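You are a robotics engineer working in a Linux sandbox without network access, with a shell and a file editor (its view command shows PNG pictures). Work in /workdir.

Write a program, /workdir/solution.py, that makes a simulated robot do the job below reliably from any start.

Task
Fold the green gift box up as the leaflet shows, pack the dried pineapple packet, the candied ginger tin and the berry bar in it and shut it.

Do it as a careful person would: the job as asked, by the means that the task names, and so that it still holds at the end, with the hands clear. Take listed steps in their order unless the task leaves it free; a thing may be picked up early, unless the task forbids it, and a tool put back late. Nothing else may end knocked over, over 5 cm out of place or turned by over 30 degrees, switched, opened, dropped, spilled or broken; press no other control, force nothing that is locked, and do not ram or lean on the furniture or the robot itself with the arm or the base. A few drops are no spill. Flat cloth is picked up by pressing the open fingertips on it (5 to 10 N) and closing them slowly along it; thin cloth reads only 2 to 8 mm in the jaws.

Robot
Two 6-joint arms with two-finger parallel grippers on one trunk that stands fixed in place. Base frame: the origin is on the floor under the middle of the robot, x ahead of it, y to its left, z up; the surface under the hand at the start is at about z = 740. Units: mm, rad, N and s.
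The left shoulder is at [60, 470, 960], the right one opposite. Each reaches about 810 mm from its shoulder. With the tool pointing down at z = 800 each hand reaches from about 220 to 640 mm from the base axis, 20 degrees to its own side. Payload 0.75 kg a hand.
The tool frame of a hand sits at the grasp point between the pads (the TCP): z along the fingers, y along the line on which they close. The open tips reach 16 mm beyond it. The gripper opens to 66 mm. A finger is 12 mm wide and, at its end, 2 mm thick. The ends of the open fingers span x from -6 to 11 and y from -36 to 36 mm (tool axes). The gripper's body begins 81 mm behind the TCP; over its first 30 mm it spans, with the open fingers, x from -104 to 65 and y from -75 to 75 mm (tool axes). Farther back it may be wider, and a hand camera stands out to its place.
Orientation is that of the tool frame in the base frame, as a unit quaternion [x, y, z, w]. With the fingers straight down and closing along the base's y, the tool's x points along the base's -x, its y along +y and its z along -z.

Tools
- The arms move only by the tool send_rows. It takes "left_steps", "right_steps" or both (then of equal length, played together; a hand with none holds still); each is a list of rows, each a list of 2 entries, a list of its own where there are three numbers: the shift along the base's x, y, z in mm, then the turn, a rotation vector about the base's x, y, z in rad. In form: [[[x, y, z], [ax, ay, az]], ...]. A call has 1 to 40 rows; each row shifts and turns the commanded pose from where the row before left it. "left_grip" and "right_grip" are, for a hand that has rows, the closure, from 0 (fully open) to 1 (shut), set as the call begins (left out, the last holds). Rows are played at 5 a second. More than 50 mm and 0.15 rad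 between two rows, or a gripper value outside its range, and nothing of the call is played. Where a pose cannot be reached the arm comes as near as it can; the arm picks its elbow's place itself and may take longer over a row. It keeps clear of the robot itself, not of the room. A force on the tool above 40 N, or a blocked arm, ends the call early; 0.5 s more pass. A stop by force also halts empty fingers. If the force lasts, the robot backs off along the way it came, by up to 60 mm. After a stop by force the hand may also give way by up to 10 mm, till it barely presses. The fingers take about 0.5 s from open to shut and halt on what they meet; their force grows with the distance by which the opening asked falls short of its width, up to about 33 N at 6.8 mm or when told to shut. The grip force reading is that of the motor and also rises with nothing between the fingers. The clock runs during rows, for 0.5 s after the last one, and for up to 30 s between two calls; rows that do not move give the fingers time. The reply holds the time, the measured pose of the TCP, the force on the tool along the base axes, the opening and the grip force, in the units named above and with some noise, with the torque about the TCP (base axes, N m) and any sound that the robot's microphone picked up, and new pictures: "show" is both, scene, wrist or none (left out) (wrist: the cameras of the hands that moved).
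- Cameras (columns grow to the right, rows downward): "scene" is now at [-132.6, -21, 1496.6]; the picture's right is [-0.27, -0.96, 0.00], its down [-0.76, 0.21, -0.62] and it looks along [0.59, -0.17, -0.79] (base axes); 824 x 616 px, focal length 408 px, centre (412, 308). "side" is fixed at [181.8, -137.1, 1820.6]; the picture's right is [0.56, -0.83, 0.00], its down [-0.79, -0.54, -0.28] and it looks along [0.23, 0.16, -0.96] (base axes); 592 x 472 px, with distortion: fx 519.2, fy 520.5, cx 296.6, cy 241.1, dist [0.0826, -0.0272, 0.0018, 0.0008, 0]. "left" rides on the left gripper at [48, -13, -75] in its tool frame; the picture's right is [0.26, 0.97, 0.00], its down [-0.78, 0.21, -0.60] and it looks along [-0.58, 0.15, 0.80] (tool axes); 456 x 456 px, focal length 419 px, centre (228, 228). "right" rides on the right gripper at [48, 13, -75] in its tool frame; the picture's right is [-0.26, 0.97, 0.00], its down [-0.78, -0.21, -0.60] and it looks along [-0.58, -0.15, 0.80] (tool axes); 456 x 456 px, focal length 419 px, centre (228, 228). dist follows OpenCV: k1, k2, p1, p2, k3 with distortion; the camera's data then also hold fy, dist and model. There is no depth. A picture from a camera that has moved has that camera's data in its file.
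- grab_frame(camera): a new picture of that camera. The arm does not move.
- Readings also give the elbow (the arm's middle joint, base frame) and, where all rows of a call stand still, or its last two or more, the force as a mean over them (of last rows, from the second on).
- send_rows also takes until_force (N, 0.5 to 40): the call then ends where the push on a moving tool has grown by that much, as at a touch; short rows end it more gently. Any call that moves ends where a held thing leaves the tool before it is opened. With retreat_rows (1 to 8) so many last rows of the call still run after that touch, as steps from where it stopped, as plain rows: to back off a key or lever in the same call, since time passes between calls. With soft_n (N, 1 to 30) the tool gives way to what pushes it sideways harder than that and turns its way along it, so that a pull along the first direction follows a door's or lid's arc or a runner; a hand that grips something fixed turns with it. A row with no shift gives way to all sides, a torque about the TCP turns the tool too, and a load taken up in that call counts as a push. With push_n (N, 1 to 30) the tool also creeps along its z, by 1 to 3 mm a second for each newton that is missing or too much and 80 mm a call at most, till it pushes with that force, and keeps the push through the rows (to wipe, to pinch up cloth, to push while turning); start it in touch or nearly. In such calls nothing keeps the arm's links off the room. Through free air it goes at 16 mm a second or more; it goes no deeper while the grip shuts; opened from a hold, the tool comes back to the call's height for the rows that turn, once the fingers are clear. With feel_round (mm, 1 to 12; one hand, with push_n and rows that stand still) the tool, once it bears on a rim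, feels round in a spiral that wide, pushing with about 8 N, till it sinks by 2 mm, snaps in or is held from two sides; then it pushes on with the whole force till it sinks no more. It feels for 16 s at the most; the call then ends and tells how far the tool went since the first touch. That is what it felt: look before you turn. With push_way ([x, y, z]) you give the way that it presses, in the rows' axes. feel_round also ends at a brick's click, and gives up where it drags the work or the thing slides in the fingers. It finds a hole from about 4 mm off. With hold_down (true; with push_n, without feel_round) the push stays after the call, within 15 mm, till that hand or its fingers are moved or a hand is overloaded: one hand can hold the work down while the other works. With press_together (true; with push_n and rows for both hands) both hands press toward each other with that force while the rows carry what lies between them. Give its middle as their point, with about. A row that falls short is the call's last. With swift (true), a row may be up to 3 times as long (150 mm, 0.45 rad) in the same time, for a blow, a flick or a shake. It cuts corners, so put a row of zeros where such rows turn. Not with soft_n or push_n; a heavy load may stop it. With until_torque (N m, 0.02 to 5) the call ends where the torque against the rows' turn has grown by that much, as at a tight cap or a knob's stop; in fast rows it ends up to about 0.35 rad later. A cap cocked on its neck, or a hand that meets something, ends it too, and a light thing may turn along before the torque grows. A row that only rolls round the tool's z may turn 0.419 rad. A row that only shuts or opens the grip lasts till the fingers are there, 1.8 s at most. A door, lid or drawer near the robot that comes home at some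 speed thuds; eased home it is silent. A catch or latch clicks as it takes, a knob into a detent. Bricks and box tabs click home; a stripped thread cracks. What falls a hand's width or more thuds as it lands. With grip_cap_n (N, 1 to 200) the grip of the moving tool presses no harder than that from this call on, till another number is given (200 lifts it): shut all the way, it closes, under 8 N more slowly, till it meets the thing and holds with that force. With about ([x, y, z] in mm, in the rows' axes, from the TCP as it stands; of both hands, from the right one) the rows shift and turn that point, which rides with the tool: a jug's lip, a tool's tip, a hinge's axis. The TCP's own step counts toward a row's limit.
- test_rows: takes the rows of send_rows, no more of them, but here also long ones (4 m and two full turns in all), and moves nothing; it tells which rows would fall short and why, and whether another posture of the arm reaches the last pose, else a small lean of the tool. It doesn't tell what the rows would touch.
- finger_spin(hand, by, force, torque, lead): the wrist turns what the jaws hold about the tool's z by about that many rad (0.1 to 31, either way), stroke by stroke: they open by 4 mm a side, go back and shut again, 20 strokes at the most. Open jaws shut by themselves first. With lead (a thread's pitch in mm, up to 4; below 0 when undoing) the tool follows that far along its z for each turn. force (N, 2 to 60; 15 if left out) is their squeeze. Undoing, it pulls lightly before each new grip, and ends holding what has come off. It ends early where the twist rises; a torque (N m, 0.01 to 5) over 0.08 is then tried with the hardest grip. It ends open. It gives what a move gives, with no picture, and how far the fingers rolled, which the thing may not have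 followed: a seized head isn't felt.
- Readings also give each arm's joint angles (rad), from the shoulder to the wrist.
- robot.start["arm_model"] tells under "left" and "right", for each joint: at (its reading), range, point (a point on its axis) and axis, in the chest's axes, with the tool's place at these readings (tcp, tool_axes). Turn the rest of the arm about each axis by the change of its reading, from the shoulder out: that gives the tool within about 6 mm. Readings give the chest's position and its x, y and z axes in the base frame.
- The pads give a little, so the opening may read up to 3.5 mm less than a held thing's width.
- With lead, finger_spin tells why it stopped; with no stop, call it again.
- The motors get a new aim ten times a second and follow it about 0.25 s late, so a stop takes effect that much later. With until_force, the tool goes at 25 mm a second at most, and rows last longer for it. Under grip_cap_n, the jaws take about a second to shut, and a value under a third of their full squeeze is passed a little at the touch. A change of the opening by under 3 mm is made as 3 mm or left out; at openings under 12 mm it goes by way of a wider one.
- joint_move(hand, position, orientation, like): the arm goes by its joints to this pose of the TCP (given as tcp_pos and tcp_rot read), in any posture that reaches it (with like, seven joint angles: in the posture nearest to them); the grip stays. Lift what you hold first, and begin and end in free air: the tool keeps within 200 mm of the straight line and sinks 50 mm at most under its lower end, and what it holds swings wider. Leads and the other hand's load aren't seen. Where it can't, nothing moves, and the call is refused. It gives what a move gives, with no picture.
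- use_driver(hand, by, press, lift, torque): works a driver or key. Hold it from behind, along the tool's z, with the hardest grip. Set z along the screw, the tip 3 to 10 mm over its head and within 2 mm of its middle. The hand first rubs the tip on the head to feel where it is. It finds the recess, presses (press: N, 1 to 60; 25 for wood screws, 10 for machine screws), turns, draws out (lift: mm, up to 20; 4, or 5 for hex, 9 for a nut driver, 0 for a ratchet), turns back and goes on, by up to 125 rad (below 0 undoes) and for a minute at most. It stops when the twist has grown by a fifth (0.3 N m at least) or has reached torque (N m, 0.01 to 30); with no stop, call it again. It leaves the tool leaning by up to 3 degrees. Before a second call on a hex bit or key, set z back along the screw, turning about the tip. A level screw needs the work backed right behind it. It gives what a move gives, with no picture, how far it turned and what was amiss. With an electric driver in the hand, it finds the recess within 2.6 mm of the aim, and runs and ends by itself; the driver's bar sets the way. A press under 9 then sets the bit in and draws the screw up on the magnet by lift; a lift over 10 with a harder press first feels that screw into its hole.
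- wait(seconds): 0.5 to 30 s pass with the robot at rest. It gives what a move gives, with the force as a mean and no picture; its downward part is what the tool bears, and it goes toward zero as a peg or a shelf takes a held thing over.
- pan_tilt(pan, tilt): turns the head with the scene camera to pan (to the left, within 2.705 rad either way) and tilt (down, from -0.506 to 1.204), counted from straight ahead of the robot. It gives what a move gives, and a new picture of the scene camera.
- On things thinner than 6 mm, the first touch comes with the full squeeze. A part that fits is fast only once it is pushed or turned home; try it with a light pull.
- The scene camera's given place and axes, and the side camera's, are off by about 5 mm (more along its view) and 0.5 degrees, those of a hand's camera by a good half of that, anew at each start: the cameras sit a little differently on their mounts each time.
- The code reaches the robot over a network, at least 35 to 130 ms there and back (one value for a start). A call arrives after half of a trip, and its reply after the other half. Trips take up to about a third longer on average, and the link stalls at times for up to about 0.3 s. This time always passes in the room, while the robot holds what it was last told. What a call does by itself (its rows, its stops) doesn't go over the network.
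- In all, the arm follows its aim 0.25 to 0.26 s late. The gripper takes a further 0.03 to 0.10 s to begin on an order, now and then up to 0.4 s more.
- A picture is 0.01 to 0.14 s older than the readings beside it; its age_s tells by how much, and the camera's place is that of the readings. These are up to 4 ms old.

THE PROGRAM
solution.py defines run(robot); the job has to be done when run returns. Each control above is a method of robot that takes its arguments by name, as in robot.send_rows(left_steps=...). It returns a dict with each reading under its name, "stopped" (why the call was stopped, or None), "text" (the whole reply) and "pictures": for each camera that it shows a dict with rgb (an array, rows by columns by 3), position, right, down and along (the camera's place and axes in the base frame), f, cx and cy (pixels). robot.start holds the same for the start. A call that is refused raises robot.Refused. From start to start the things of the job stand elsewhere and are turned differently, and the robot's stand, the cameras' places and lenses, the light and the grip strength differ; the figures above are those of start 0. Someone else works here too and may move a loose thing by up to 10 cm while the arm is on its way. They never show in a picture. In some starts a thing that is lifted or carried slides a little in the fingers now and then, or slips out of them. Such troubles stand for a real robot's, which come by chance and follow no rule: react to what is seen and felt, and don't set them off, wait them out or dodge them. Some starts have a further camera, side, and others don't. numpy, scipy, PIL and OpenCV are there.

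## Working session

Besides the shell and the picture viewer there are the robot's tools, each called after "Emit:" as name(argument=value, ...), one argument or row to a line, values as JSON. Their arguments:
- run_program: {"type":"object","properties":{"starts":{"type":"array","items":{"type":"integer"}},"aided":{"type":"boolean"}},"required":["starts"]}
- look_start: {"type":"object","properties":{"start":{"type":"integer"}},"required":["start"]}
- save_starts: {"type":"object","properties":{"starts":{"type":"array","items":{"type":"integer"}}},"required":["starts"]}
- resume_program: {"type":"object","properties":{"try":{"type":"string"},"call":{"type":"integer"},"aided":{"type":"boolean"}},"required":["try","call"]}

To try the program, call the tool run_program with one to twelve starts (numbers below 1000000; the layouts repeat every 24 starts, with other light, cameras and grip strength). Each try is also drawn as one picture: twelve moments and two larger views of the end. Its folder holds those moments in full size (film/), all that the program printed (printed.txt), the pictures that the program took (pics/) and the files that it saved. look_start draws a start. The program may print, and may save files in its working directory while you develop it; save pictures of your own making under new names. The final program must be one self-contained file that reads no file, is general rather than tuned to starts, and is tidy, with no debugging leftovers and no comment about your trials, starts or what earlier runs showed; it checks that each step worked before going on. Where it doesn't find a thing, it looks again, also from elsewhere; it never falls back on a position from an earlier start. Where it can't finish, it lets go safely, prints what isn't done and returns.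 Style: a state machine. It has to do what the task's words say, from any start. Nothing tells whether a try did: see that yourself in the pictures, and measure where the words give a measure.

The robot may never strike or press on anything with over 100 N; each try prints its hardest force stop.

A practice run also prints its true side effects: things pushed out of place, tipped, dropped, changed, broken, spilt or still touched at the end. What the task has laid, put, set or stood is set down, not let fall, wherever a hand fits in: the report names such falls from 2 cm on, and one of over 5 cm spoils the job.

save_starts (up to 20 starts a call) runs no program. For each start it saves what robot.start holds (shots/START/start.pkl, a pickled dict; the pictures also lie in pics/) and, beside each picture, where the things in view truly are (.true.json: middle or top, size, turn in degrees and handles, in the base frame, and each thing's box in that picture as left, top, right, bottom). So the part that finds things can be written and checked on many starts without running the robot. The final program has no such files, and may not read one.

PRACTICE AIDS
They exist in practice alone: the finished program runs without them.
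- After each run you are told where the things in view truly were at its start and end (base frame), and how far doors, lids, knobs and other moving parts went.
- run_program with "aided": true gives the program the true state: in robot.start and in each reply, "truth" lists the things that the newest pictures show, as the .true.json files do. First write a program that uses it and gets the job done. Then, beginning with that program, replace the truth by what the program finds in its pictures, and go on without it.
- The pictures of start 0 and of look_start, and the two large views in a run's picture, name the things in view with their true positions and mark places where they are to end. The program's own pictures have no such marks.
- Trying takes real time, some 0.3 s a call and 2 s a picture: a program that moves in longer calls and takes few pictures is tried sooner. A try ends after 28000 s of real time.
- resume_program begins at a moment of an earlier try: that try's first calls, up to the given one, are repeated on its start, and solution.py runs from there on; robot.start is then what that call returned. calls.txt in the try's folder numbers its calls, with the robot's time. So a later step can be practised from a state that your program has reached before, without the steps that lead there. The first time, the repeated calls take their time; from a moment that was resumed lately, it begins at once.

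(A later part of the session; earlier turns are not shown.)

```bash
cd /workdir; wc -l src/*; cat src/32_things.py
```

```text
     7 src/00_dev.py
    79 src/10_geom.py
   325 src/20_arm.py
   271 src/30_flat.py
   162 src/32_things.py
   121 src/35_box.py
   221 src/37_fit.py
   137 src/40_plan.py
   163 src/42_look.py
   143 src/43_touch.py
   195 src/44_goods.py
   112 src/46_align.py
   269 src/47_fold.py
   104 src/48_pack.py
   108 src/49_lid.py
   192 src/50_job.py
   119 src/90_exp.py
  2728 total


# ---------------------------------------------------------------- the goods and the bench

def rectangle(width, low, high):
    return np.array([(width / 2, low), (width / 2, high), (-width / 2, high), (-width / 2, low)])


def circle(diameter):
    return diameter / 2 * np.array([rz(a)[:2, 0] for a in np.arange(24) * np.pi / 12])


GOODS = PACKET, TIN, BAR = "pineapple packet", "ginger tin", "berry bar"
TIPPED = {name: name + " on its side" for name in GOODS}  # what they are called after a fall that leaves them so
KIND = {lying: name for name in GOODS for lying in (name, TIPPED[name])}
SIZE = {PACKET: vec(36, 74, 26), TIN: vec(44, 44, 26), BAR: vec(30, 76, 20)}
SIZE |= {TIPPED[name]: SIZE[name][::-1] for name in GOODS}
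SHAPE = {name: circle(44) if name == TIN else rectangle(size[0], -size[1] / 2, size[1] / 2) for name, size in SIZE.items()}
SIDE_COLOUR = {PACKET: (130, 100, 15), TIN: (110, 78, 48), BAR: (120, 28, 28)}
TOP_PATCHES = {
    PACKET: [(SHAPE[PACKET], (205, 170, 35)), (rectangle(36, 17, 37), (60, 130, 70))],
    TIN: [(SHAPE[TIN], (200, 190, 180)), (circle(38), (200, 70, 35)), (circle(22), (205, 110, 75))],
    BAR: [(SHAPE[BAR], (215, 200, 170)), (rectangle(28, -30, 30), (175, 40, 50)), (rectangle(8, -26, 26), (195, 115, 110))],
    TIPPED[PACKET]: [(SHAPE[TIPPED[PACKET]], (205, 170, 35))],
    TIPPED[TIN]: [(rectangle(26, -17, 17), (125, 118, 110)), (rectangle(26, -6, 6), (175, 168, 158))],
    TIPPED[BAR]: [(SHAPE[TIPPED[BAR]], (175, 40, 50))]}


def hues(rgb):
    """Colour features that light of another strength or cast only shifts."""
    level = np.log(np.float32(rgb) + 20)
    return np.stack([level[..., 0] - level[..., 1], level[..., 1] - level[..., 2], 0.7 * level[..., 1]], -1)


def draw_good(name, yaw, foot, ground, glare, scale, half):
    """One of the goods as a map of its top's level shows it; foot is where its bottom then seems to be."""
    drawing = np.full((4 * half + 2, 4 * half + 2, 3), ground, np.uint8)
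    layers = [(SHAPE[name], vec(*SIDE_COLOUR[KIND[name]]), foot * depth) for depth in (1, 0.66, 0.33)]
    layers += [(shape, colour + glare * (235 - vec(*colour)), (0, 0)) for shape, colour in TOP_PATCHES[name]]
    for shape, colour, shift in layers:
        corners = to_table(shape, np.r_[shift, yaw]) * 2 / scale + 2 * half + 0.5
        cv2.fillPoly(drawing, [np.int32(np.round(corners * 16))],
                     (colour * (ground.max() / 160) ** 0.7).tolist(), cv2.LINE_AA, 4)
    return cv2.GaussianBlur(cv2.resize(drawing, (2 * half + 1,) * 2, interpolation=cv2.INTER_AREA), (0, 0), 0.8)


def match_good(view, name, middle, radius, scale, yaws, base, border=None):
    """Best score and place (x, y, yaw) of one of the goods, lying flat within the radius of the middle.

    With a border, only so much of its surroundings counts."""
    height = SIZE[name][2]
    half, reach = int((SIZE[name][1] / 2 + 10) / scale), int((radius + SIZE[name][1] / 2 + 10) / scale)
    top = view.from_above(view.image, middle - reach * scale, (2 * reach + 1,) * 2, scale, base + height)
    seen = (top.max(2) > 60) | (np.ptp(top, axis=2) > 20)
    best = 0.0, np.r_[middle, 0]
    if seen.mean() < 0.05:
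        return best
    ground = np.median(top[seen], axis=0)
    top[~seen] = ground
    noise = np.random.default_rng(0).normal(0, 0.04, top.shape).astype(np.float32)
    features, foot = hues(top) + noise, (view.at[:2] - middle) * height / (view.at[2] - base)
    grid = np.dstack(np.meshgrid(*[np.arange(-half, half + 1) * scale] * 2))
    for yaw in [0.0] if name == TIN else yaws:
        mask = border and np.uint8(outside(SHAPE[name], to_local(grid, vec(0, 0, yaw))) < border)
        for glare in (0, 0.35):
            drawing = hues(draw_good(name, yaw, foot, ground, glare, scale, half))
            _, score, _, where = cv2.minMaxLoc(cv2.matchTemplate(features, drawing, cv2.TM_CCOEFF_NORMED, mask=mask))
            if score > best[0]:
                best = score, np.r_[middle + (np.array(where) + half - reach) * scale, yaw]
    return best


def find_good(view, name, middle, radius, base=TABLE):
    """Search for one of the goods, first coarsely, then finely. Gives the score and the place."""
    _, place = match_good(view, name, np.array(middle[:2], float), radius, 2.5, np.arange(0, 360, 15) * DEG, base)
    _, place = match_good(view, name, place[:2], 20, 2.0, np.arange(0, 360, 10) * DEG, base)
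    return match_good(view, name, place[:2], 5, 0.8, place[2] + np.arange(-9, 10, 1.5) * DEG, base)


def find_again(view, name, place, radius, base=TABLE):
    """Search for one of the goods near a place, turned much as it is there, and maybe close beside other things."""
    _, place = match_good(view, name, place[:2], radius, 2.0, place[2] + np.arange(-20, 21, 10) * DEG, base)
    return match_good(view, name, place[:2], 5, 0.8, place[2] + np.arange(-9, 10, 1.5) * DEG, base, 6)


def good_surface(name, place, base=TABLE):
    outline = to_table(along_polygon(SHAPE[name], 5)[0], place)
    rings = [(outline, z) for z in np.linspace(0, SIZE[name][2], 4)] + [((outline + place[:2]) / 2, SIZE[name][2])]
    return np.vstack([np.column_stack([ring, np.full(len(ring), base + z)]) for ring, z in rings])


# The wooden parts holder with its steel posts, which mirror the table: blocks counted from its purple marker.
HOLDER_BLOCKS = np.array([[(-115, -50, 0), (85, 50, 24)], [(45, -50, 0), (85, 50, 36)], [(-102, -12, 0), (2, 12, 58)],
                          [(59, -34, 0), (73, -20, 180)], [(59, 20, 0), (73, 34, 180)]], float)


class Bench:
    """The heights of what stands on the table, carved out of views of the bare wood and of the flat blank."""

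    CELL, CORNER, CELLS = 6.0, vec(170, -660), (100, 205)
    LEVELS = np.arange(4, 90, 8.0)

    def __init__(self, scene, blank, goods):
        self.blank, self.goods = blank, dict(goods)  # the places in which they were first found
        self.cells = np.dstack(np.meshgrid(*(self.CORNER[k] + self.CELL * np.arange(self.CELLS[k]) for k in (0, 1))))
        profile = np.log(np.median(self.mapped(scene, scene.image[..., 0], 0)[40:180], axis=0) + 10)
        self.near_edge = self.cells[0, 1 + np.argmax(profile[2:40] - profile[:38]), 0]
        self.solid = np.array([self.cells[..., 0] > self.near_edge + 2 * self.CELL] * len(self.LEVELS))
        self.red = self.shades = 0  # how much of the float's red, and of the markers' colours, was seen in each place
        self.add(scene)
        self.update()

    def mapped(self, view, image, z):
        return view.from_above(image, self.CORNER, self.CELLS, self.CELL, TABLE + z)

    def add(self, view):
        """Take in what another view shows; it counts from the next update on."""
        bare = view.bare_mask(self.blank)
        for level, z in zip(self.solid, self.LEVELS):
            level &= self.mapped(view, bare, z) < 128
        steep = np.linalg.norm(self.cells - view.at[:2], axis=2) < 1.3 * (view.at[2] - TABLE)
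        self.red += steep * self.mapped(view, np.float32(view.greenness < -0.36), 12)
        red, green, blue = np.moveaxis(view.image / (view.image.sum(2, keepdims=True) + 30), 2, 0)
        shades = np.dstack([np.minimum(red, blue) - green - 0.01, green - red, np.minimum(green - 2.2 * blue, green - 0.7 * red)])
        self.shades += (view.from_above(shades.clip(0, 0.06), self.CORNER, 3 * np.array(self.CELLS), 2, TABLE + 46)
                        * np.kron(steep, np.ones((3, 3), bool))[..., None])

    def update(self):
        """Work out the heights. The red float's stem is too thin to be carved, so all of the float counts as tall."""
        x, y = np.moveaxis(self.cells, 2, 0)
        from_goods = np.min([x + 999] + [outside(SHAPE[name], to_local(self.cells, place))
                                         for name, place in self.goods.items()], axis=0)
        solid = self.solid & (from_goods > 14)
        solid[3:] &= np.cumprod(solid[3:], axis=0) > 0
        height = cv2.morphologyEx((solid * (self.LEVELS[:, None, None] + 6)).max(0), cv2.MORPH_OPEN, np.ones((3, 3)))
        red = cv2.dilate(np.uint8(self.red > 1.5), np.ones((3, 3))) > 0
        height[(height > 0) & (from_goods > 36) & red] = self.LEVELS[-1] + 6
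        holder = self.find_holder()
        for low, high in HOLDER_BLOCKS if holder is not None else []:
            local = to_local(self.cells, holder)
            inside = ((local > low[:2] - 3) & (local < high[:2] + 3)).all(2)
            height[inside] = np.maximum(height[inside], high[2])
        self.free = self.CELL * (cv2.distanceTransform(np.uint8(height == 0), cv2.DIST_L2, 5) - 0.5)
        lowest = cv2.erode(height, np.ones((3, 3)))
        sparse = np.indices(x.shape).sum(0) % 2 == 0
        self.points = np.vstack([
            np.column_stack([x[shown], y[shown], TABLE + np.minimum(z, height[shown])])
            for z in np.arange(10, 210, 12) for shown in [(height > z - 12) & (height > 0) & (lowest <= z) & sparse]])

    def find_holder(self):
        """Place of the holder's purple marker, with x pointing away from its green and yellow ones; or None."""
        purple, green, yellow = np.moveaxis(cv2.GaussianBlur(self.shades, (0, 0), 3), 2, 0)
        v, u = np.unravel_index(np.argsort(purple, axis=None)[-1500:], purple.shape)
        spots, yaws = np.column_stack([u, v])[:, None], np.arange(0, 360, 2) * DEG
        back = -np.column_stack([np.cos(yaws), np.sin(yaws)])
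        row = sample(purple, spots) ** 2 * sample(green, spots + 25 * back).clip(0, 0.12) * sample(yellow, spots + 50 * back)
        spot, yaw = np.unravel_index(np.argmax(row), row.shape)
        return np.r_[self.CORNER + 2 * spots[spot, 0], yaws[yaw]] if row.max() ** 0.25 > 0.006 else None

    def room(self, points):
        """How far points of the table's top lie from the nearest thing on it."""
        return sample(self.free, (np.asarray(points)[..., :2] - self.CORNER) / self.CELL)
```

```bash
cd /workdir; cat src/44_goods.py; cat src/48_pack.py
```

```text
# ---------------------------------------------------------------- picking and placing the goods

GRIP_HEIGHT = {PACKET: 16.0, TIN: 15.0, BAR: 11.0}  # of the finger ends over the bottom of what they hold
GENTLE_GRIP = 5


# A hand's jaws on one of the goods: their ends and axes in its own frame, and their opening
Grasp = collections.namedtuple("Grasp", "hand tip axes gap")


def square_grasps(name):
    """The grasps with which one of the goods can be packed, the widest and most upright first."""
    turns = range(0, 360, 15) if name == TIN else (90, 270)
    return [Grasp(LEFT, UP * GRIP_HEIGHT[name], rz(turn * DEG) @ ry(lean * DEG) @ DOWN, SIZE[name][0] + play)
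            for play, leans in ((18, (0, 12, -12, 24, -24, 35, -35)), (9, (0, 15, -15))) for lean in leans for turn in turns]


def far_grasps(name):
    """Grasps that reach farther: by either hand, off the middle, or with one jaw higher than the other."""
    turns, tilts, shifts = (range(0, 360, 20), [0], [0]) if name == TIN else ((90, 270), (0, 12, -12, 22, -22), (0, 16, -16))
    grasps, gap = [], SIZE[name][0] + 18
    for tilt, shift, lean, turn, hand in sorted(itertools.product(tilts, shifts, (0, 15, -15, 30, -30, 42, -42), turns, HANDS),
                                                key=lambda option: np.abs(option[:3]) @ (4, 1, 1)):
        axes = rz(turn * DEG) @ ry(lean * DEG) @ rx(tilt * DEG) @ DOWN
        grasps.append(Grasp(hand, vec(0, shift, max(GRIP_HEIGHT[name] - 2, tip_drop(axes, gap) + 1)), axes, gap))
    return grasps


def on_good(grasp, place, base=TABLE):
    """A grasp's pose in the base frame when the thing lies at the place."""
    return np.r_[place[:2], base] + rz(place[2]) @ grasp.tip, rz(place[2]) @ grasp.axes


def way_in(pose, height):
    """Poses that come down on a grasp from a height: slanted as the fingers are, but no more than the reach allows."""
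    tip, R = pose
    return [(tip + unit(UP - R[:, 2]) * h, R) for h in np.linspace(height, 0, 2 + int(height / 14))]


class Packer(Toucher):
    """Moves the goods about."""

    def grasp_room(self, grasp, place, points, height=40):
        """How far the hand stays from the points on its way down to a grasp; negative where it cannot get there."""
        arm, goals = self.arms[grasp.hand], self.joints(grasp.hand, way_in(on_good(grasp, place), height))
        if goals is None or goals[0][2] < 0.56:
            return -1
        body, fingers = np.min([arm.clearance(q, grasp.gap, points) for q in (goals[0], goals[-1])], axis=0)
        return min(body - 6, fingers, arm.headroom(goals[-1]) - 6)

    def free_grasps(self, name, place, margin=4, grasps=None):
        """Those of the grasps, or else of the square ones, that have room round one of the goods at the place."""
        points = {hand: own[own[:, 2] > TABLE + 4] for hand in HANDS for own in [self.obstacles(hand, without=name)]}
        return [grasp for grasp in grasps or square_grasps(name) if self.grasp_room(grasp, place, points[grasp.hand]) > margin]

    def pick(self, name, grasp):
        """Take one of the goods off the table and lift it a little."""
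        hand, place = grasp.hand, self.goods[name]
        down = way_in(on_good(grasp, place), 40)
        self.unsure.add(name)
        self.reach(hand, *down[0], grasp.gap)
        self.settle(hand, 1.5)
        score, seen = find_again(self.hand_view(hand), name, place, 20)
        trace("  before pick", name, hand, score, seen - place, grasp.tip, np.round(grasp.axes[2], 2))
        if score < 0.4 or np.linalg.norm(seen[:2] - place[:2]) > 6:
            raise Failed(f"the {name} is not where it was")
        self.stroke(hand, unloaded(down))
        self.settle(hand, 1.5)
        self.grip(hand, 0, rest=8, grip_cap_n=GENTLE_GRIP)
        p, R = self.arms[hand].pose()
        self.arms[hand].carried, self.in_hand = (good_surface(name, place) - p) @ R, (name, grasp, self.goods.pop(name))
        self.check_held()
        self.stroke(hand, unloaded(down[::-1]))
        self.check_held()

    def check_held(self):
        name, grasp, _ = self.in_hand
        if not -6 < self.arms[grasp.hand].gap - SIZE[name][0] < 7:
            raise Failed(f"the {name} is not in the jaws")

    def carried_at(self, grasp):
        """The place of what is being carried, the level of its bottom, and its axes."""
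        axes = self.arms[grasp.hand].pose()[1] @ grasp.axes.T
        x, y, level = self.arms[grasp.hand].tip() - axes @ grasp.tip
        return vec(x, y, np.arctan2(axes[1, 0], axes[0, 0])), level, axes

    def grasp_seen(self, name, grasp):
        """The grasp as the hand's camera shows it: what is carried may have slid in the jaws."""
        place, level, axes = self.carried_at(grasp)
        score, seen = find_again(self.hand_view(grasp.hand), name, place, 22, level)
        slid = np.r_[seen[:2] - place[:2], 0] @ axes
        trace("  in hand", name, score, slid @ grasp.axes, self.arms[grasp.hand].gap)
        along = unit(np.cross(grasp.axes[:, 1], UP))
        return grasp._replace(tip=grasp.tip - (slid @ along) * along) if score > GOOD_SCORE and abs(slid @ along) > 3 else grasp

    def let_go(self, place, gap):
        """Open the jaws on what they carry, which is then about at the place."""
        name, grasp, _ = self.in_hand
        self.goods[name] = place
        self.arms[grasp.hand].carried = self.in_hand = None
        self.grip(grasp.hand, gap, grip_cap_n=200)

    def set_down(self, name, grasp, place):
        self.check_held()
        self.reach(grasp.hand, *way_in(on_good(grasp, place), 40)[0])
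        self.check_held()
        down = way_in(on_good(self.grasp_seen(name, grasp), place), 40)
        self.settle(grasp.hand, 1.5)
        self.stroke(grasp.hand, unloaded(down) + [(*down[-1], -1.5 * UP)])
        self.let_go(place, grasp.gap - 3)
        self.stroke(grasp.hand, unloaded(down[::-1]))

    def put_back(self):
        """Return what is being carried to where it lay, or else lower it on the spot. If it is gone, note where."""
        name, grasp, place = self.in_hand
        with contextlib.suppress(Failed):
            self.set_down(name, grasp, place)
        if self.in_hand:
            tip, gap = self.arms[grasp.hand].tip(), self.arms[grasp.hand].gap
            with contextlib.suppress(Failed):
                if gap < SIZE[name][0] - 6:
                    self.slide(grasp.hand, tip + 50 * UP)
                else:
                    self.slide(grasp.hand, np.r_[tip[:2], TABLE + grasp.tip[2]], until_force=6)
            self.let_go(self.carried_at(grasp)[0], gap + 8)

    def table_room(self, name, places):
        """How far one of the goods would lie, at each of the places, from the other things and the table's edge."""
        rims = np.array([to_table(along_polygon(SHAPE[name], 12)[0], place) for place in places])
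        room = np.minimum(self.bench.room(rims), rims[..., 0] - self.bench.near_edge + 4)
        for other, place in self.goods.items():
            if other != name:
                room = np.minimum(room, outside(SHAPE[other], to_local(rims, place)))
        return rims, room.min(1)

    def find_parking(self, name, grasps, keep_clear, graze):
        """A grasp and a place for one of the goods, away from the points on the table that have to stay clear.

        With graze, and if there is no other place, it may lie so that the card brushes it."""
        points = {hand: self.obstacles(hand, without=name) for hand in HANDS}
        places = np.array(list(itertools.product(range(236, 620, 8), range(0, 380, 8), np.arange(0, 360, 30) * DEG)))
        places = places[(self.bench.room(places) > 18) & (keep_clear.query(places[:, :2])[0] > 16)]
        if not len(places):
            return None
        rims, room = self.table_room(name, places)
        distance = keep_clear.query(rims)[0]
        clear = distance.min(1) - 4 - 30 * (distance < 5).mean(1)
        cost = 0.25 * np.maximum(np.linalg.norm(places[:, :2] - SHOULDER[LEFT][:2], axis=1), 540)
        cost -= np.minimum(np.minimum(room + 4, clear), 26)
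        for tried in self.spots_tried:
            cost += 12 * (np.linalg.norm(places[:, :2] - tried, axis=1) < 35)
        for spare, least in [(10, 10), (4, 4)] + [(4, -14)] * graze:
            for place in places[[k for k in np.argsort(cost) if room[k] + 4 > spare and clear[k] > least][:1000]]:
                for grasp in grasps[:6] + grasps[-2:]:
                    if self.grasp_room(grasp, place, points[grasp.hand], 75) > 0.7 * spare and self.free_grasps(name, place):
                        self.spots_tried.append(place[:2])
                        return grasp, place
        return None

    def fetch(self, name):
        """Bring one of the goods to where it can be taken squarely: in any grasp that reaches it, or else by dragging."""
        self.map_bench(self.view_from_above(LEFT, self.goods[name], turn) for turn in (-0.8, 0, 0.8))
        self.park(*HANDS)
        card = cKDTree(self.box.surface()[:, :2])
        grasps = self.free_grasps(name, self.goods[name], 2, far_grasps(name))
        found = grasps and self.find_parking(name, grasps, card, False)
        if found:
            trace("fetch", name, self.goods[name], found[1])
            self.pick(name, found[0])
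            self.set_down(name, *found)
        else:
            self.drag_good(name, card)
        self.park(*HANDS)

    def drag_good(self, name, card):
        """Drag one of the goods with a fingertip to where the jaws can take it, if possible clear of the card's points."""
        place = self.goods[name]
        for overlap, length, heading in itertools.product((0, 1), (35, 60, 90, 125, 160), range(60, 301, 20)):
            places = place + np.outer(np.linspace(0, length, 2 + length // 8), np.r_[rz(heading * DEG)[:2, 0], 0])
            rims, room = self.table_room(name, places)
            room = room if overlap else np.minimum(room, card.query(rims)[0].min(1) - 3)
            if room.min() < min(room[0] - 2, 10) or len(self.free_grasps(name, places[-1], 10)) < 2:
                continue
            behind = rz(heading * DEG)[:2, 0] * 0.35 * SIZE[name][2]  # so that it does not tip over
            path = [np.r_[place[:2] - behind, TABLE + SIZE[name][2]] for place in places]
            for hand in HANDS:
                poses = self.pressing_poses(hand, [path], self.obstacles(hand, without=name))
                if poses is not None:
                    self.unsure.add(name)
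                    self.drag({hand: poses}, 4.5)
                    self.goods[name] = places[-1]
                    return
        raise Failed(f"the {name} is out of reach")


# ---------------------------------------------------------------- packing

PLAY = 6  # by which the jaws open in the box


class Filler(Folder):
    """Puts the goods into the open tray."""

    def slot(self, name):
        """Where one of the goods is to lie in the box: the packet near the middle, the others to either side of it.

        That leaves room for the fingers and for the lid's flaps."""
        across = to_table(SHAPE[PACKET], self.packed.get(PACKET, vec(4, 2, 0)))[:, 0]
        return vec({PACKET: 4, TIN: np.clip(across.max() + 26, 44, 52), BAR: np.clip(across.min() - 28, -45, -38)}[name], 2)

    def way_into_box(self, grasp, place):
        tip, R = on_good(grasp, self.in_box(place), TABLE + CARD)
        return [(tip + UP * height, R) for height in (68, 54, 40, 28, 18, 10, 5, 0)]

    def find_slot(self, name, grasps):
        """The first of the grasps with which one of the goods can be set down in its slot, and its place there."""
        arm, points = self.arms[LEFT], np.vstack([self.box.raised(), self.things(name)])
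        for grasp, closing in itertools.product(grasps, (90, 270) if name == TIN else (0, 180)):
            place = np.r_[self.slot(name), closing * DEG - np.arctan2(grasp.axes[1, 1], grasp.axes[0, 1])]
            goals = self.joints(LEFT, self.way_into_box(grasp, place))
            if goals is not None and abs(goals[0][5]) < 2.8:
                body, fingers = arm.clearance(goals[-1], SIZE[name][0] + PLAY, points)
                if min(body, arm.headroom(goals[-1])) > 6 and fingers > -4:
                    return grasp, place
        return None

    def pack(self, name):
        found = self.find_slot(name, self.free_grasps(name, self.see_good(name)))
        if found is None:
            self.fetch(name)
        else:
            self.put_in(name, *found)

    def put_in(self, name, grasp, place):
        self.pick(name, grasp)
        self.reach(LEFT, *self.way_into_box(grasp, place)[0])
        self.check_held()
        self.confirm_box()
        down = self.way_into_box(self.grasp_seen(name, grasp), place)
        self.stroke(LEFT, unloaded(down[:1]))
        self.settle(LEFT)
        self.stroke(LEFT, unloaded(down[1:4]))
        self.settle(LEFT)
        self.stroke(LEFT, unloaded(down[4:]) + [(*down[-1], -1.5 * UP)])
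        self.let_go(self.in_box(place), self.arms[LEFT].gap + PLAY)
        self.slide(LEFT, down[-1][0] + 60 * UP, step=12)

    def reseat(self, name):
        """Take one of the goods up again in the box and set it down in its slot, if the jaws get at it."""
        place = self.in_box(self.packed[name])
        found = self.find_slot(name, self.free_grasps(name, place, -1))
        self.reseated[name] += 1
        if found is not None:
            self.goods[name] = place
            del self.packed[name]
            self.put_in(name, *found)

    def find_packed(self, view, name):
        """Score and place of one of the goods in the box. The packet's green end is hard to tell from the card, so the
        turn that it was left with is preferred."""
        anywhere = find_good(view, name, self.box.place, 75, TABLE + CARD)[1]
        left_at = self.in_box(self.packed[name]) if name in self.packed else self.goods.get(name, anywhere)
        near, other = (find_again(view, name, place, 25, TABLE + CARD) for place in (left_at, anywhere))
        return near if near[0] > other[0] - 0.08 else other

    def see_packed(self):
        """Look into the box from above and note which of the goods lie in it, and where."""
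        names = set(self.packed) | {name for name in self.unsure
                                    if np.linalg.norm((self.goods.get(name, self.box.place) - self.box.place)[:2]) < 140}
        if not names & self.unsure:
            return
        self.park(RIGHT)
        view = self.view_from_above(LEFT, self.box.place)
        self.park(LEFT)
        found = {name: self.find_packed(view, name) for name in names}
        self.unsure, self.packed = self.unsure | names, {}
        for name, (score, place) in sorted(found.items(), key=lambda item: -item[1][0]):
            local = np.r_[to_local(place[:2], self.box.place), place[2] - self.box.place[2]]
            trace("  packed", name, score, local[:2], round(local[2] / DEG))
            free = all(outside(SHAPE[other], to_local(local[:2], own)) > 0 for other, own in self.packed.items())
            if score > GOOD_SCORE and free and (abs(local[:2]) < (75, 45)).all():
                self.packed[name] = local
                self.goods.pop(name, None)
                self.unsure.remove(name)

    def misplaced(self):
        """One of the packed goods that lies where the lid's flaps have to go, on another, or in the slot of another."""
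        for name in (name for name in (BAR, TIN, PACKET) if name in self.packed and self.reseated[name] < 2):
            rim = to_table(along_polygon(SHAPE[name], 6)[0], self.packed[name])
            room = [75.5 - abs(rim[:, 0]).max(), rim[:, 1].min() + 47]
            for other in set(SIZE) - {name}:
                needed = -4 if other in self.packed else 8 if other == BAR else 2
                place = self.packed.get(other, np.r_[self.slot(other), 0])
                room.append(outside(SHAPE[other], to_local(rim, place)).min() - needed)
            if min(room) < 0:
                return name
        return None
```

```bash
cd /workdir; cat src/50_job.py; cat src/90_exp.py; cat mk.sh; cat src/00_dev.py
```

```text
# ---------------------------------------------------------------- the state machine

class Job(Closer):
    """Each state looks at the work, then either does one step and stays, or passes on to the state it returns."""

    VISITS = 20  # to one state, before the job is given up

    def __init__(self, robot):
        super().__init__(robot)
        self.failures = 0  # of steps, one after the other

    def astray(self, stage, distance, turn):
        """Whether the box is off its place for a stage. With each failed step, less is allowed."""
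        miss, share = self.stage(stage) - self.box.place, 0.4 ** self.failures
        return np.linalg.norm(miss[:2]) > distance * share or abs(wrap(miss[2])) > turn * share * DEG

    def survey(self):
        """find the box, the goods and what else stands on the table"""
        for name in HANDS:
            self.synchronise(name)
        self.park(*HANDS)
        scene = self.see_blank()
        matches = {name: find_good(scene, name, (450, 50), 330) for name in SIZE}
        self.goods = {name: place for name, (score, place) in matches.items() if score > GOOD_SCORE}
        self.bench = Bench(scene, self.box.place, self.goods)
        self.map_bench(itertools.chain(self.calibrate_arm(LEFT), self.calibrate_arm(RIGHT)))
        self.map_bench([self.view_from_above(LEFT, spot) for spot in ((340, 330), (480, 330), (400, 170))])
        for name in SIZE:
            self.see_good(name)
        self.bench.goods = dict(self.goods)
        self.bench.update()
        return self.align

    def align_step(self):
        """Clear the way or drag the blank on. Tells whether there was anything to do."""
        legs = self.route() if self.astray("flat", 12, 3) else []
        if self.make_room([place for leg in legs for place in leg] or [self.box.place]):
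            return True
        if legs:
            self.drag_blank(legs[0])
        return bool(legs)

    def align(self):
        """bring the flat box to the work place"""
        self.find_unsure()
        self.park(*HANDS)
        self.see_blank()
        if self.align_step():
            return self.align
        for name in HANDS:
            self.calibrate_arm(name)
        return self.front_and_back

    def front_and_back(self):
        """fold the front and back walls up"""
        angles = self.look()
        if angles["front"] > 72 and angles["back"] > 62:
            return self.ears
        if angles["back"] < 40 and self.astray("flat", 25, 8):
            self.align_step()
        elif angles["back"] > 62:
            self.raise_front()
        elif angles[WING] < 17:
            self.scoop_wing()
        elif angles[WING] < 48:
            self.raise_wing()
        elif angles["front"] < 15:
            self.crease_front()
        else:
            self.raise_back()
        return self.front_and_back

    def next_ear(self):
        """The first ear that is not folded in yet."""
        ears = [(name, wall) for name in (RIGHT, LEFT) for wall in ("back", "front")]
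        return next((ear for ear in ears if self.box.angles["%s %s ear" % ear] < 74), None)

    def ears(self):
        """fold the four ears in"""
        self.look()
        if self.astray("walls", 22, 7):
            self.shift_by_front()
        elif self.next_ear():
            self.fold_ear(*self.next_ear())
        else:
            return self.sides
        return self.ears

    def stands(self, name):
        """Whether a side wall stays rolled over by itself."""
        angles = self.box.angles
        return angles[name + " outer"] > 78 and angles[name + " top"] + angles[name + " inner"] > 150

    def sides(self):
        """fold the side walls over the ears"""
        angles = self.look()
        self.locked &= {name for name in HANDS if self.stands(name)}
        name = next((name for name in (RIGHT, LEFT) if name not in self.locked), None)
        if name is None:
            return self.fill
        clicks = self.clicks
        if self.stands(name):
            self.press_side(name)
            self.locked.add(name)
        elif self.astray("walls", 22, 7):
            self.shift_by_front()
        elif angles[name + " outer"] < 14:
            self.crease_side(name)
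        else:
            self.fold_side(name)
        if self.clicks > clicks:
            self.locked.add(name)
        return self.sides

    def fill(self):
        """pack the goods"""
        self.look()
        self.see_packed()
        self.find_unsure()
        self.park(LEFT)
        missing = [name for name in SIZE if name not in self.packed]
        if not missing and not self.misplaced():
            return self.lid
        if self.astray("fill", 20, 8):
            self.shift_by_wall("fill")
        elif self.misplaced():
            self.reseat(self.misplaced())
        else:
            self.pack(missing[0])
        return self.fill

    def lid(self):
        """fold the lid's flaps and shut the box"""
        angles = self.look()
        if angles["lid"] > 87:
            return self.finish
        if self.astray("lid", *((14, 6) if angles["tuck"] < 50 else (25, 9))):
            self.shift_by_wall("lid")
        elif angles["lid"] > 55:
            self.press_lid()
        elif angles["lid"] < -30:
            self.raise_lid()
        elif angles["right wing"] < 79:
            self.fold_wing(RIGHT)
        elif angles["left wing"] < 79:
            self.fold_wing(LEFT)
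        elif angles["tuck"] < 50:
            self.fold_tuck()
        else:
            self.shut_lid()
        return self.lid

    def finish(self):
        """see that the box stays shut"""
        self.dwell()
        angles = self.look()
        if angles["lid"] < 86:
            return self.lid
        if min(angles["left wing"], angles["right wing"], angles["tuck"]) < 70:
            print("Not done: a flap of the lid seems to be outside")
        else:
            print("Done: the box is folded, packed and shut")
        return None

    def free_hands(self):
        """Set down what is being carried, let go of the card and draw both hands back."""
        if self.in_hand:
            self.put_back()
        for name in HANDS:
            with contextlib.suppress(Failed):
                if self.arms[name].tip()[2] < TABLE + 200:
                    self.leave(name, 45, OPEN * (self.arms[name].gap > 0.35))

    def run(self):
        state, visits, told = self.survey, collections.Counter(), set()
        while state is not None and visits[state] < self.VISITS:
            visits[state] += 1
            try:
                state, self.failures = state(), 0
            except Exception as trouble:
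                if str(trouble) not in told:
                    print(f"Trouble while trying to {state.__doc__}: {trouble}")
                told.add(str(trouble))
                self.failures += 1
                    self.free_hands()
        if state is not None:
                self.park(*HANDS)
            print("Not done: could not", state.__doc__)


# ---- experiment helpers
import traceback, os
TRUE={'front wall':'front','back wall':'back','lid':'lid','tuck flap':'tuck'}
SHORT={'front':'F','back':'B','lid':'Lid','tuck':'Tk'}
for s_ in HANDS:
    for a_,b_,c_ in (('front ear','front ear','FE'),('back ear','back ear','BE'),('outer wall','outer','O'),('wall top','top','T'),('inner wall','inner','I'),('lid wing','wing','W')):
        TRUE[s_+' '+a_]=s_+' '+b_;SHORT[s_+' '+b_]=s_[0]+c_
def angle_text(A,m=1.5): return ' '.join('%s=%.0f'%(SHORT[n],A[n]) for n in CREASES if abs(A.get(n,0))>m)
def truth_text(r):
    T=r.get('truth',[])
    return ' '.join(['~%d,%d,%d/%d/%d'%(*t['centre'],t['yaw'],t['tilt']) for t in T if t['name']=='green gift box']+[angle_text({TRUE[t['name'][15:]]:t['now'] for t in T if t['name'].startswith('green gift box') and 'now' in t})])
def good_name(n): return next((g for g,k in ((PACKET,'pineapple'),(TIN,'ginger'),(BAR,'berry')) if k in n),None)
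class Spy:
    def __init__(s,robot): s.robot=robot; s.start=robot.start; s.Refused=robot.Refused; s.n=0; s.last=robot.start; s.keys=set(robot.start)|{'left_mean force','right_mean force'}; s.true={t['name']:t for t in robot.start.get('truth',[])}; s.job=None
    def __getattr__(s,name):
        f=getattr(s.robot,name)
        def call(**k):
            r=f(**k); s.last=r; s.n+=1
            for t in r.get('truth',[]): s.true[t['name']]=t
            for line in r['text'].split('\n'):
                if line.split(':')[0] not in s.keys and 'joints allow' not in line and 'stops so far' not in line and name!='grab_frame': trace('   TEXT',s.n,line[:160])
            if name=='send_rows' and s.job is not None:
                j=s.job
                for h in HANDS:
                    if h+'_steps' in k:
                        a=j.arms[h];a.read(r);B=(lambda p:np.round(j.box.local(p)+(0,0,CARD/2),1)) if j.box is not None else np.round
                        print(s.n,[f.name for f in traceback.extract_stack()[:-1] if f.name not in('send','play','stroke','go','call','wrapped','run','exp','<module>')][-3:],h[0],B(a.tip(a.goal)),'is',B(a.tip()),'gap',a.gap,'F',np.round(rz(-j.box.place[2])@a.force) if j.box is not None else '',truth_text(r),file=j.detail,flush=True)
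            return r
        return call
STEPS='scoop_wing raise_wing crease_front raise_back raise_front shift_by_front fold_ear crease_side fold_side press_side shift_by_wall pack reseat raise_lid fold_wing fold_tuck shut_lid press_lid drag_blank make_room fetch drag_good free_hands calibrate_arm'.split()
def logged(n):
    def wrapped(s,*a,**k):
        if n!='make_room': trace('STEP',n,*[x for x in a if isinstance(x,str)],'call',s.robot.n)
        s.step=n+' '+' '.join(x for x in a if isinstance(x,str));s.stale=True
        try: return getattr(super(Lab,s),n)(*a,**k)
        except Failed as e:
            trace('FAILED',e,[f.name for f in traceback.extract_tb(e.__traceback__)][1:]);s.fails+=1
            if s.fails>s.max_fails: raise KeyboardInterrupt
            raise
        except Exception as e:
            trace('BUG',repr(e),[(f.name,f.lineno) for f in traceback.extract_tb(e.__traceback__)]);raise KeyboardInterrupt
    return wrapped
class Lab(Job):
    max_fails=3;until=None;use_truth=True
    def __init__(s,robot):
        _OUT[0]=open('out.txt','w');s.detail=open('detail.txt','w'); super().__init__(Spy(robot)); s.robot.job=s; s.shots=[];s.pics={}; s.gauge=None; s.step='';s.stale=True;s.fails=0;s.k=0
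    def play(s,goals,gaps=None,*a,**k):
        if s.box is not None:
            for h,g in goals.items():
                o=s.arms[OTHER[h]];A=s.arms[h];gap=(gaps or {}).get(h,A.gap);os_=o.surface();th=s.things()
                w={'hands':min(min(A.clearance(q,gap,os_)) for q in g[::2]),'fixed':min(A.headroom(q) for q in g),'things':min(A.clearance(q,gap,th)[0] for q in g[::2])}
                w={n:round(x) for n,x in w.items() if x<5}
                if w: trace('   NEAR',s.robot.n+1,h,w)
        super().play(goals,gaps,*a,**k)
    def true_place(s):
        t=s.robot.true['green gift box'];return vec(t['centre'][0],t['centre'][1],t['yaw']*DEG)
    def true_box(s):
        return Box(s.true_place()+s.gauge,{TRUE[n[15:]]:t['now'] for n,t in s.robot.true.items() if n.startswith('green gift box') and 'now' in t})
    def true_goods(s):
        return {good_name(n):np.r_[np.array(t['centre'][:2])+s.gauge[:2],t['centre'][2],t.get('yaw',0),t.get('tilt',0)] for n,t in s.robot.true.items() if good_name(n) and 'centre' in t}
    def see_blank(s):
        v=super().see_blank()
        if 'green gift box' in s.robot.true:
            s.gauge=s.box.place-s.true_place();s.gauge[2]=wrap(s.gauge[2]);trace('blank',s.box.place[:2],round(s.box.place[2]/DEG,1),'gauge',s.gauge[:2],round(s.gauge[2]/DEG,1))
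        return v
    def align(s):
        """align"""
        if s.box is not None and s.bench is not None: s.keep()
        return super().align()
    def see_good(s,name):
        p=super().see_good(name);trace('  good',name,p[:2],round(p[2]/DEG),'true',s.true_goods().get(name) if s.gauge is not None else '');return p
    def record(s,kind,pics,guess,before):
        (lambda d:pickle.dump(d,open('shot_%d.pkl'%s.robot.n,'wb')))(dict(kind=kind,step=s.step,n=s.robot.n,pics={c:pics[c] for c in ('scene',LEFT,RIGHT) if c in pics},true=dict(s.robot.true),gauge=s.gauge,guess=(guess.place,guess.angles),before=(before.place,before.angles),locked=set(s.locked),fit=(s.box.place,s.box.angles),arms={h:dict(a.__dict__) for h,a in s.arms.items()},goods=dict(s.goods),packed=dict(s.packed)))
    def look(s):
        if s.reply is s.seen_after: return s.box.angles
        guess,before=s.box,s.seen_box;s.pics={}
        try: super().look()
        finally: s.record('look',s.pics,guess,before);s.pics={}
        extra=''
        if 'truth' in s.robot.last:
            t=s.true_box();A=lambda b:{n:b.angles[n]+b.angles[PANELS[n][0]] if 'inner' in n else b.angles[n] for n in CREASES if 'top' not in n}
            big={n:A(s.box)[n]-A(t)[n] for n in A(t)};d=s.box.place-t.place
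            if np.hypot(*d[:2])>2.5 or abs(wrap(d[2]))>1.5*DEG or max(map(abs,big.values()))>5: extra='ERR %.1f %.1f %.1f '%(*d[:2],wrap(d[2])/DEG)+angle_text(big,4)
        trace('LOOK',s.box.place[:2].round(),round(s.box.place[2]/DEG),angle_text(s.box.angles,4),extra,*['%s:%s'%(g[:3],np.round(np.r_[to_local(p[:2],s.box.place),p[2:]])) for g,p in s.true_goods().items() if g in s.packed])
        s.keep()
        if s.until and s.until(s): raise KeyboardInterrupt
        return s.box.angles
    def scene(s):
        v=super().scene();s.pics['scene']=v.picture;return v
    def hand_view(s,name,picture=None):
        v=super().hand_view(name,picture);s.pics.setdefault(name,v.picture);return v
    def keep(s):
        d={k:v for k,v in s.__dict__.items() if k in('goods','packed','gauge','locked','clicks','unsure')}
        pickle.dump(dict(d=d,arms={h:dict(a.__dict__) for h,a in s.arms.items()},box=(s.box.place,s.box.angles),n=s.robot.n,true=s.robot.true),open('state_%d.pkl'%s.robot.n,'wb'))
        if not os.path.exists('bench.pkl'): pickle.dump(s.bench.__dict__,open('bench.pkl','wb'));trace('holder',s.bench.find_holder(),'true',[t['centre'] for n,t in s.robot.true.items() if 'basil' in n])
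    def load(s,run,n):
        d=pickle.load(open('/workdir/runs/%s/state_%d.pkl'%(run,n),'rb'));s.__dict__.update(d['d']);s.box=s.seen_box=Box(*d['box']);s.seen_scene=s.scene();s.seen_after=s.reply;s.robot.n=d['n'];s.robot.true=d['true'];s.stale=False
        s.bench=Bench.__new__(Bench);s.bench.__dict__.update(pickle.load(open('/workdir/runs/%s/bench.pkl'%run,'rb')))
        for h in HANDS: s.arms[h].__dict__.update(d['arms'][h])
    def run_from(s,state):
        s.survey=state;s.run()
    def snap(s,tag,cams=('scene',)):
        for c in cams:
            p=s.robot.grab_frame(camera=c)['pictures'][c];im=p['rgb'][...,::-1]
            if c in('scene','side'):
                u,v=np.int32(View(p).project(s.box.point(0,30,30)));im=cv2.copyMakeBorder(im,200,200,200,200,0)[v+200-114:v+200+114,u+200-114:u+200+114];im=cv2.resize(im,None,fx=2,fy=2,interpolation=cv2.INTER_CUBIC)
            cv2.imwrite('s%02d_%s.png'%(s.k,tag),cv2.convertScaleAbs(im,alpha=1.35));s.k+=1
for n_ in STEPS: setattr(Lab,n_,logged(n_))
def run(robot):
    if 'left' not in robot.start.get('pictures',{}) or 'right' not in robot.start['pictures']:
        st=pickle.load(open('/workdir/shots/12/start.pkl','rb'));robot.start.update({k:v for k,v in st.items() if k not in robot.start or k=='pictures'})
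    s=Lab(robot);t0=time.time()
    try: exp(s)
    except (Exception,KeyboardInterrupt):
        e=sys.exc_info();trace('ABORT',repr(e[1])[:200],[(f.name,f.lineno) for f in traceback.extract_tb(e[2])][1:] if e[0] is not KeyboardInterrupt else '')
    trace('END calls',s.robot.n,'real',round(time.time()-t0),'cpu',round(time.process_time()),'MB',__import__('resource').getrusage(0).ru_maxrss//1024)

#!/bin/bash
cd /workdir; cat src/[0-5]*.py src/90_exp.py - > solution.py; python3 -m py_compile solution.py
import pickle, sys, time, json
import numpy as np
np.set_printoptions(precision=2,suppress=True,linewidth=200)
_OUT=[None]
def trace(*a):
    if _OUT[0] is None: print(*a)
    else: print(*[round(float(x),2) if isinstance(x,(float,np.floating)) else x for x in a],file=_OUT[0],flush=True)
```

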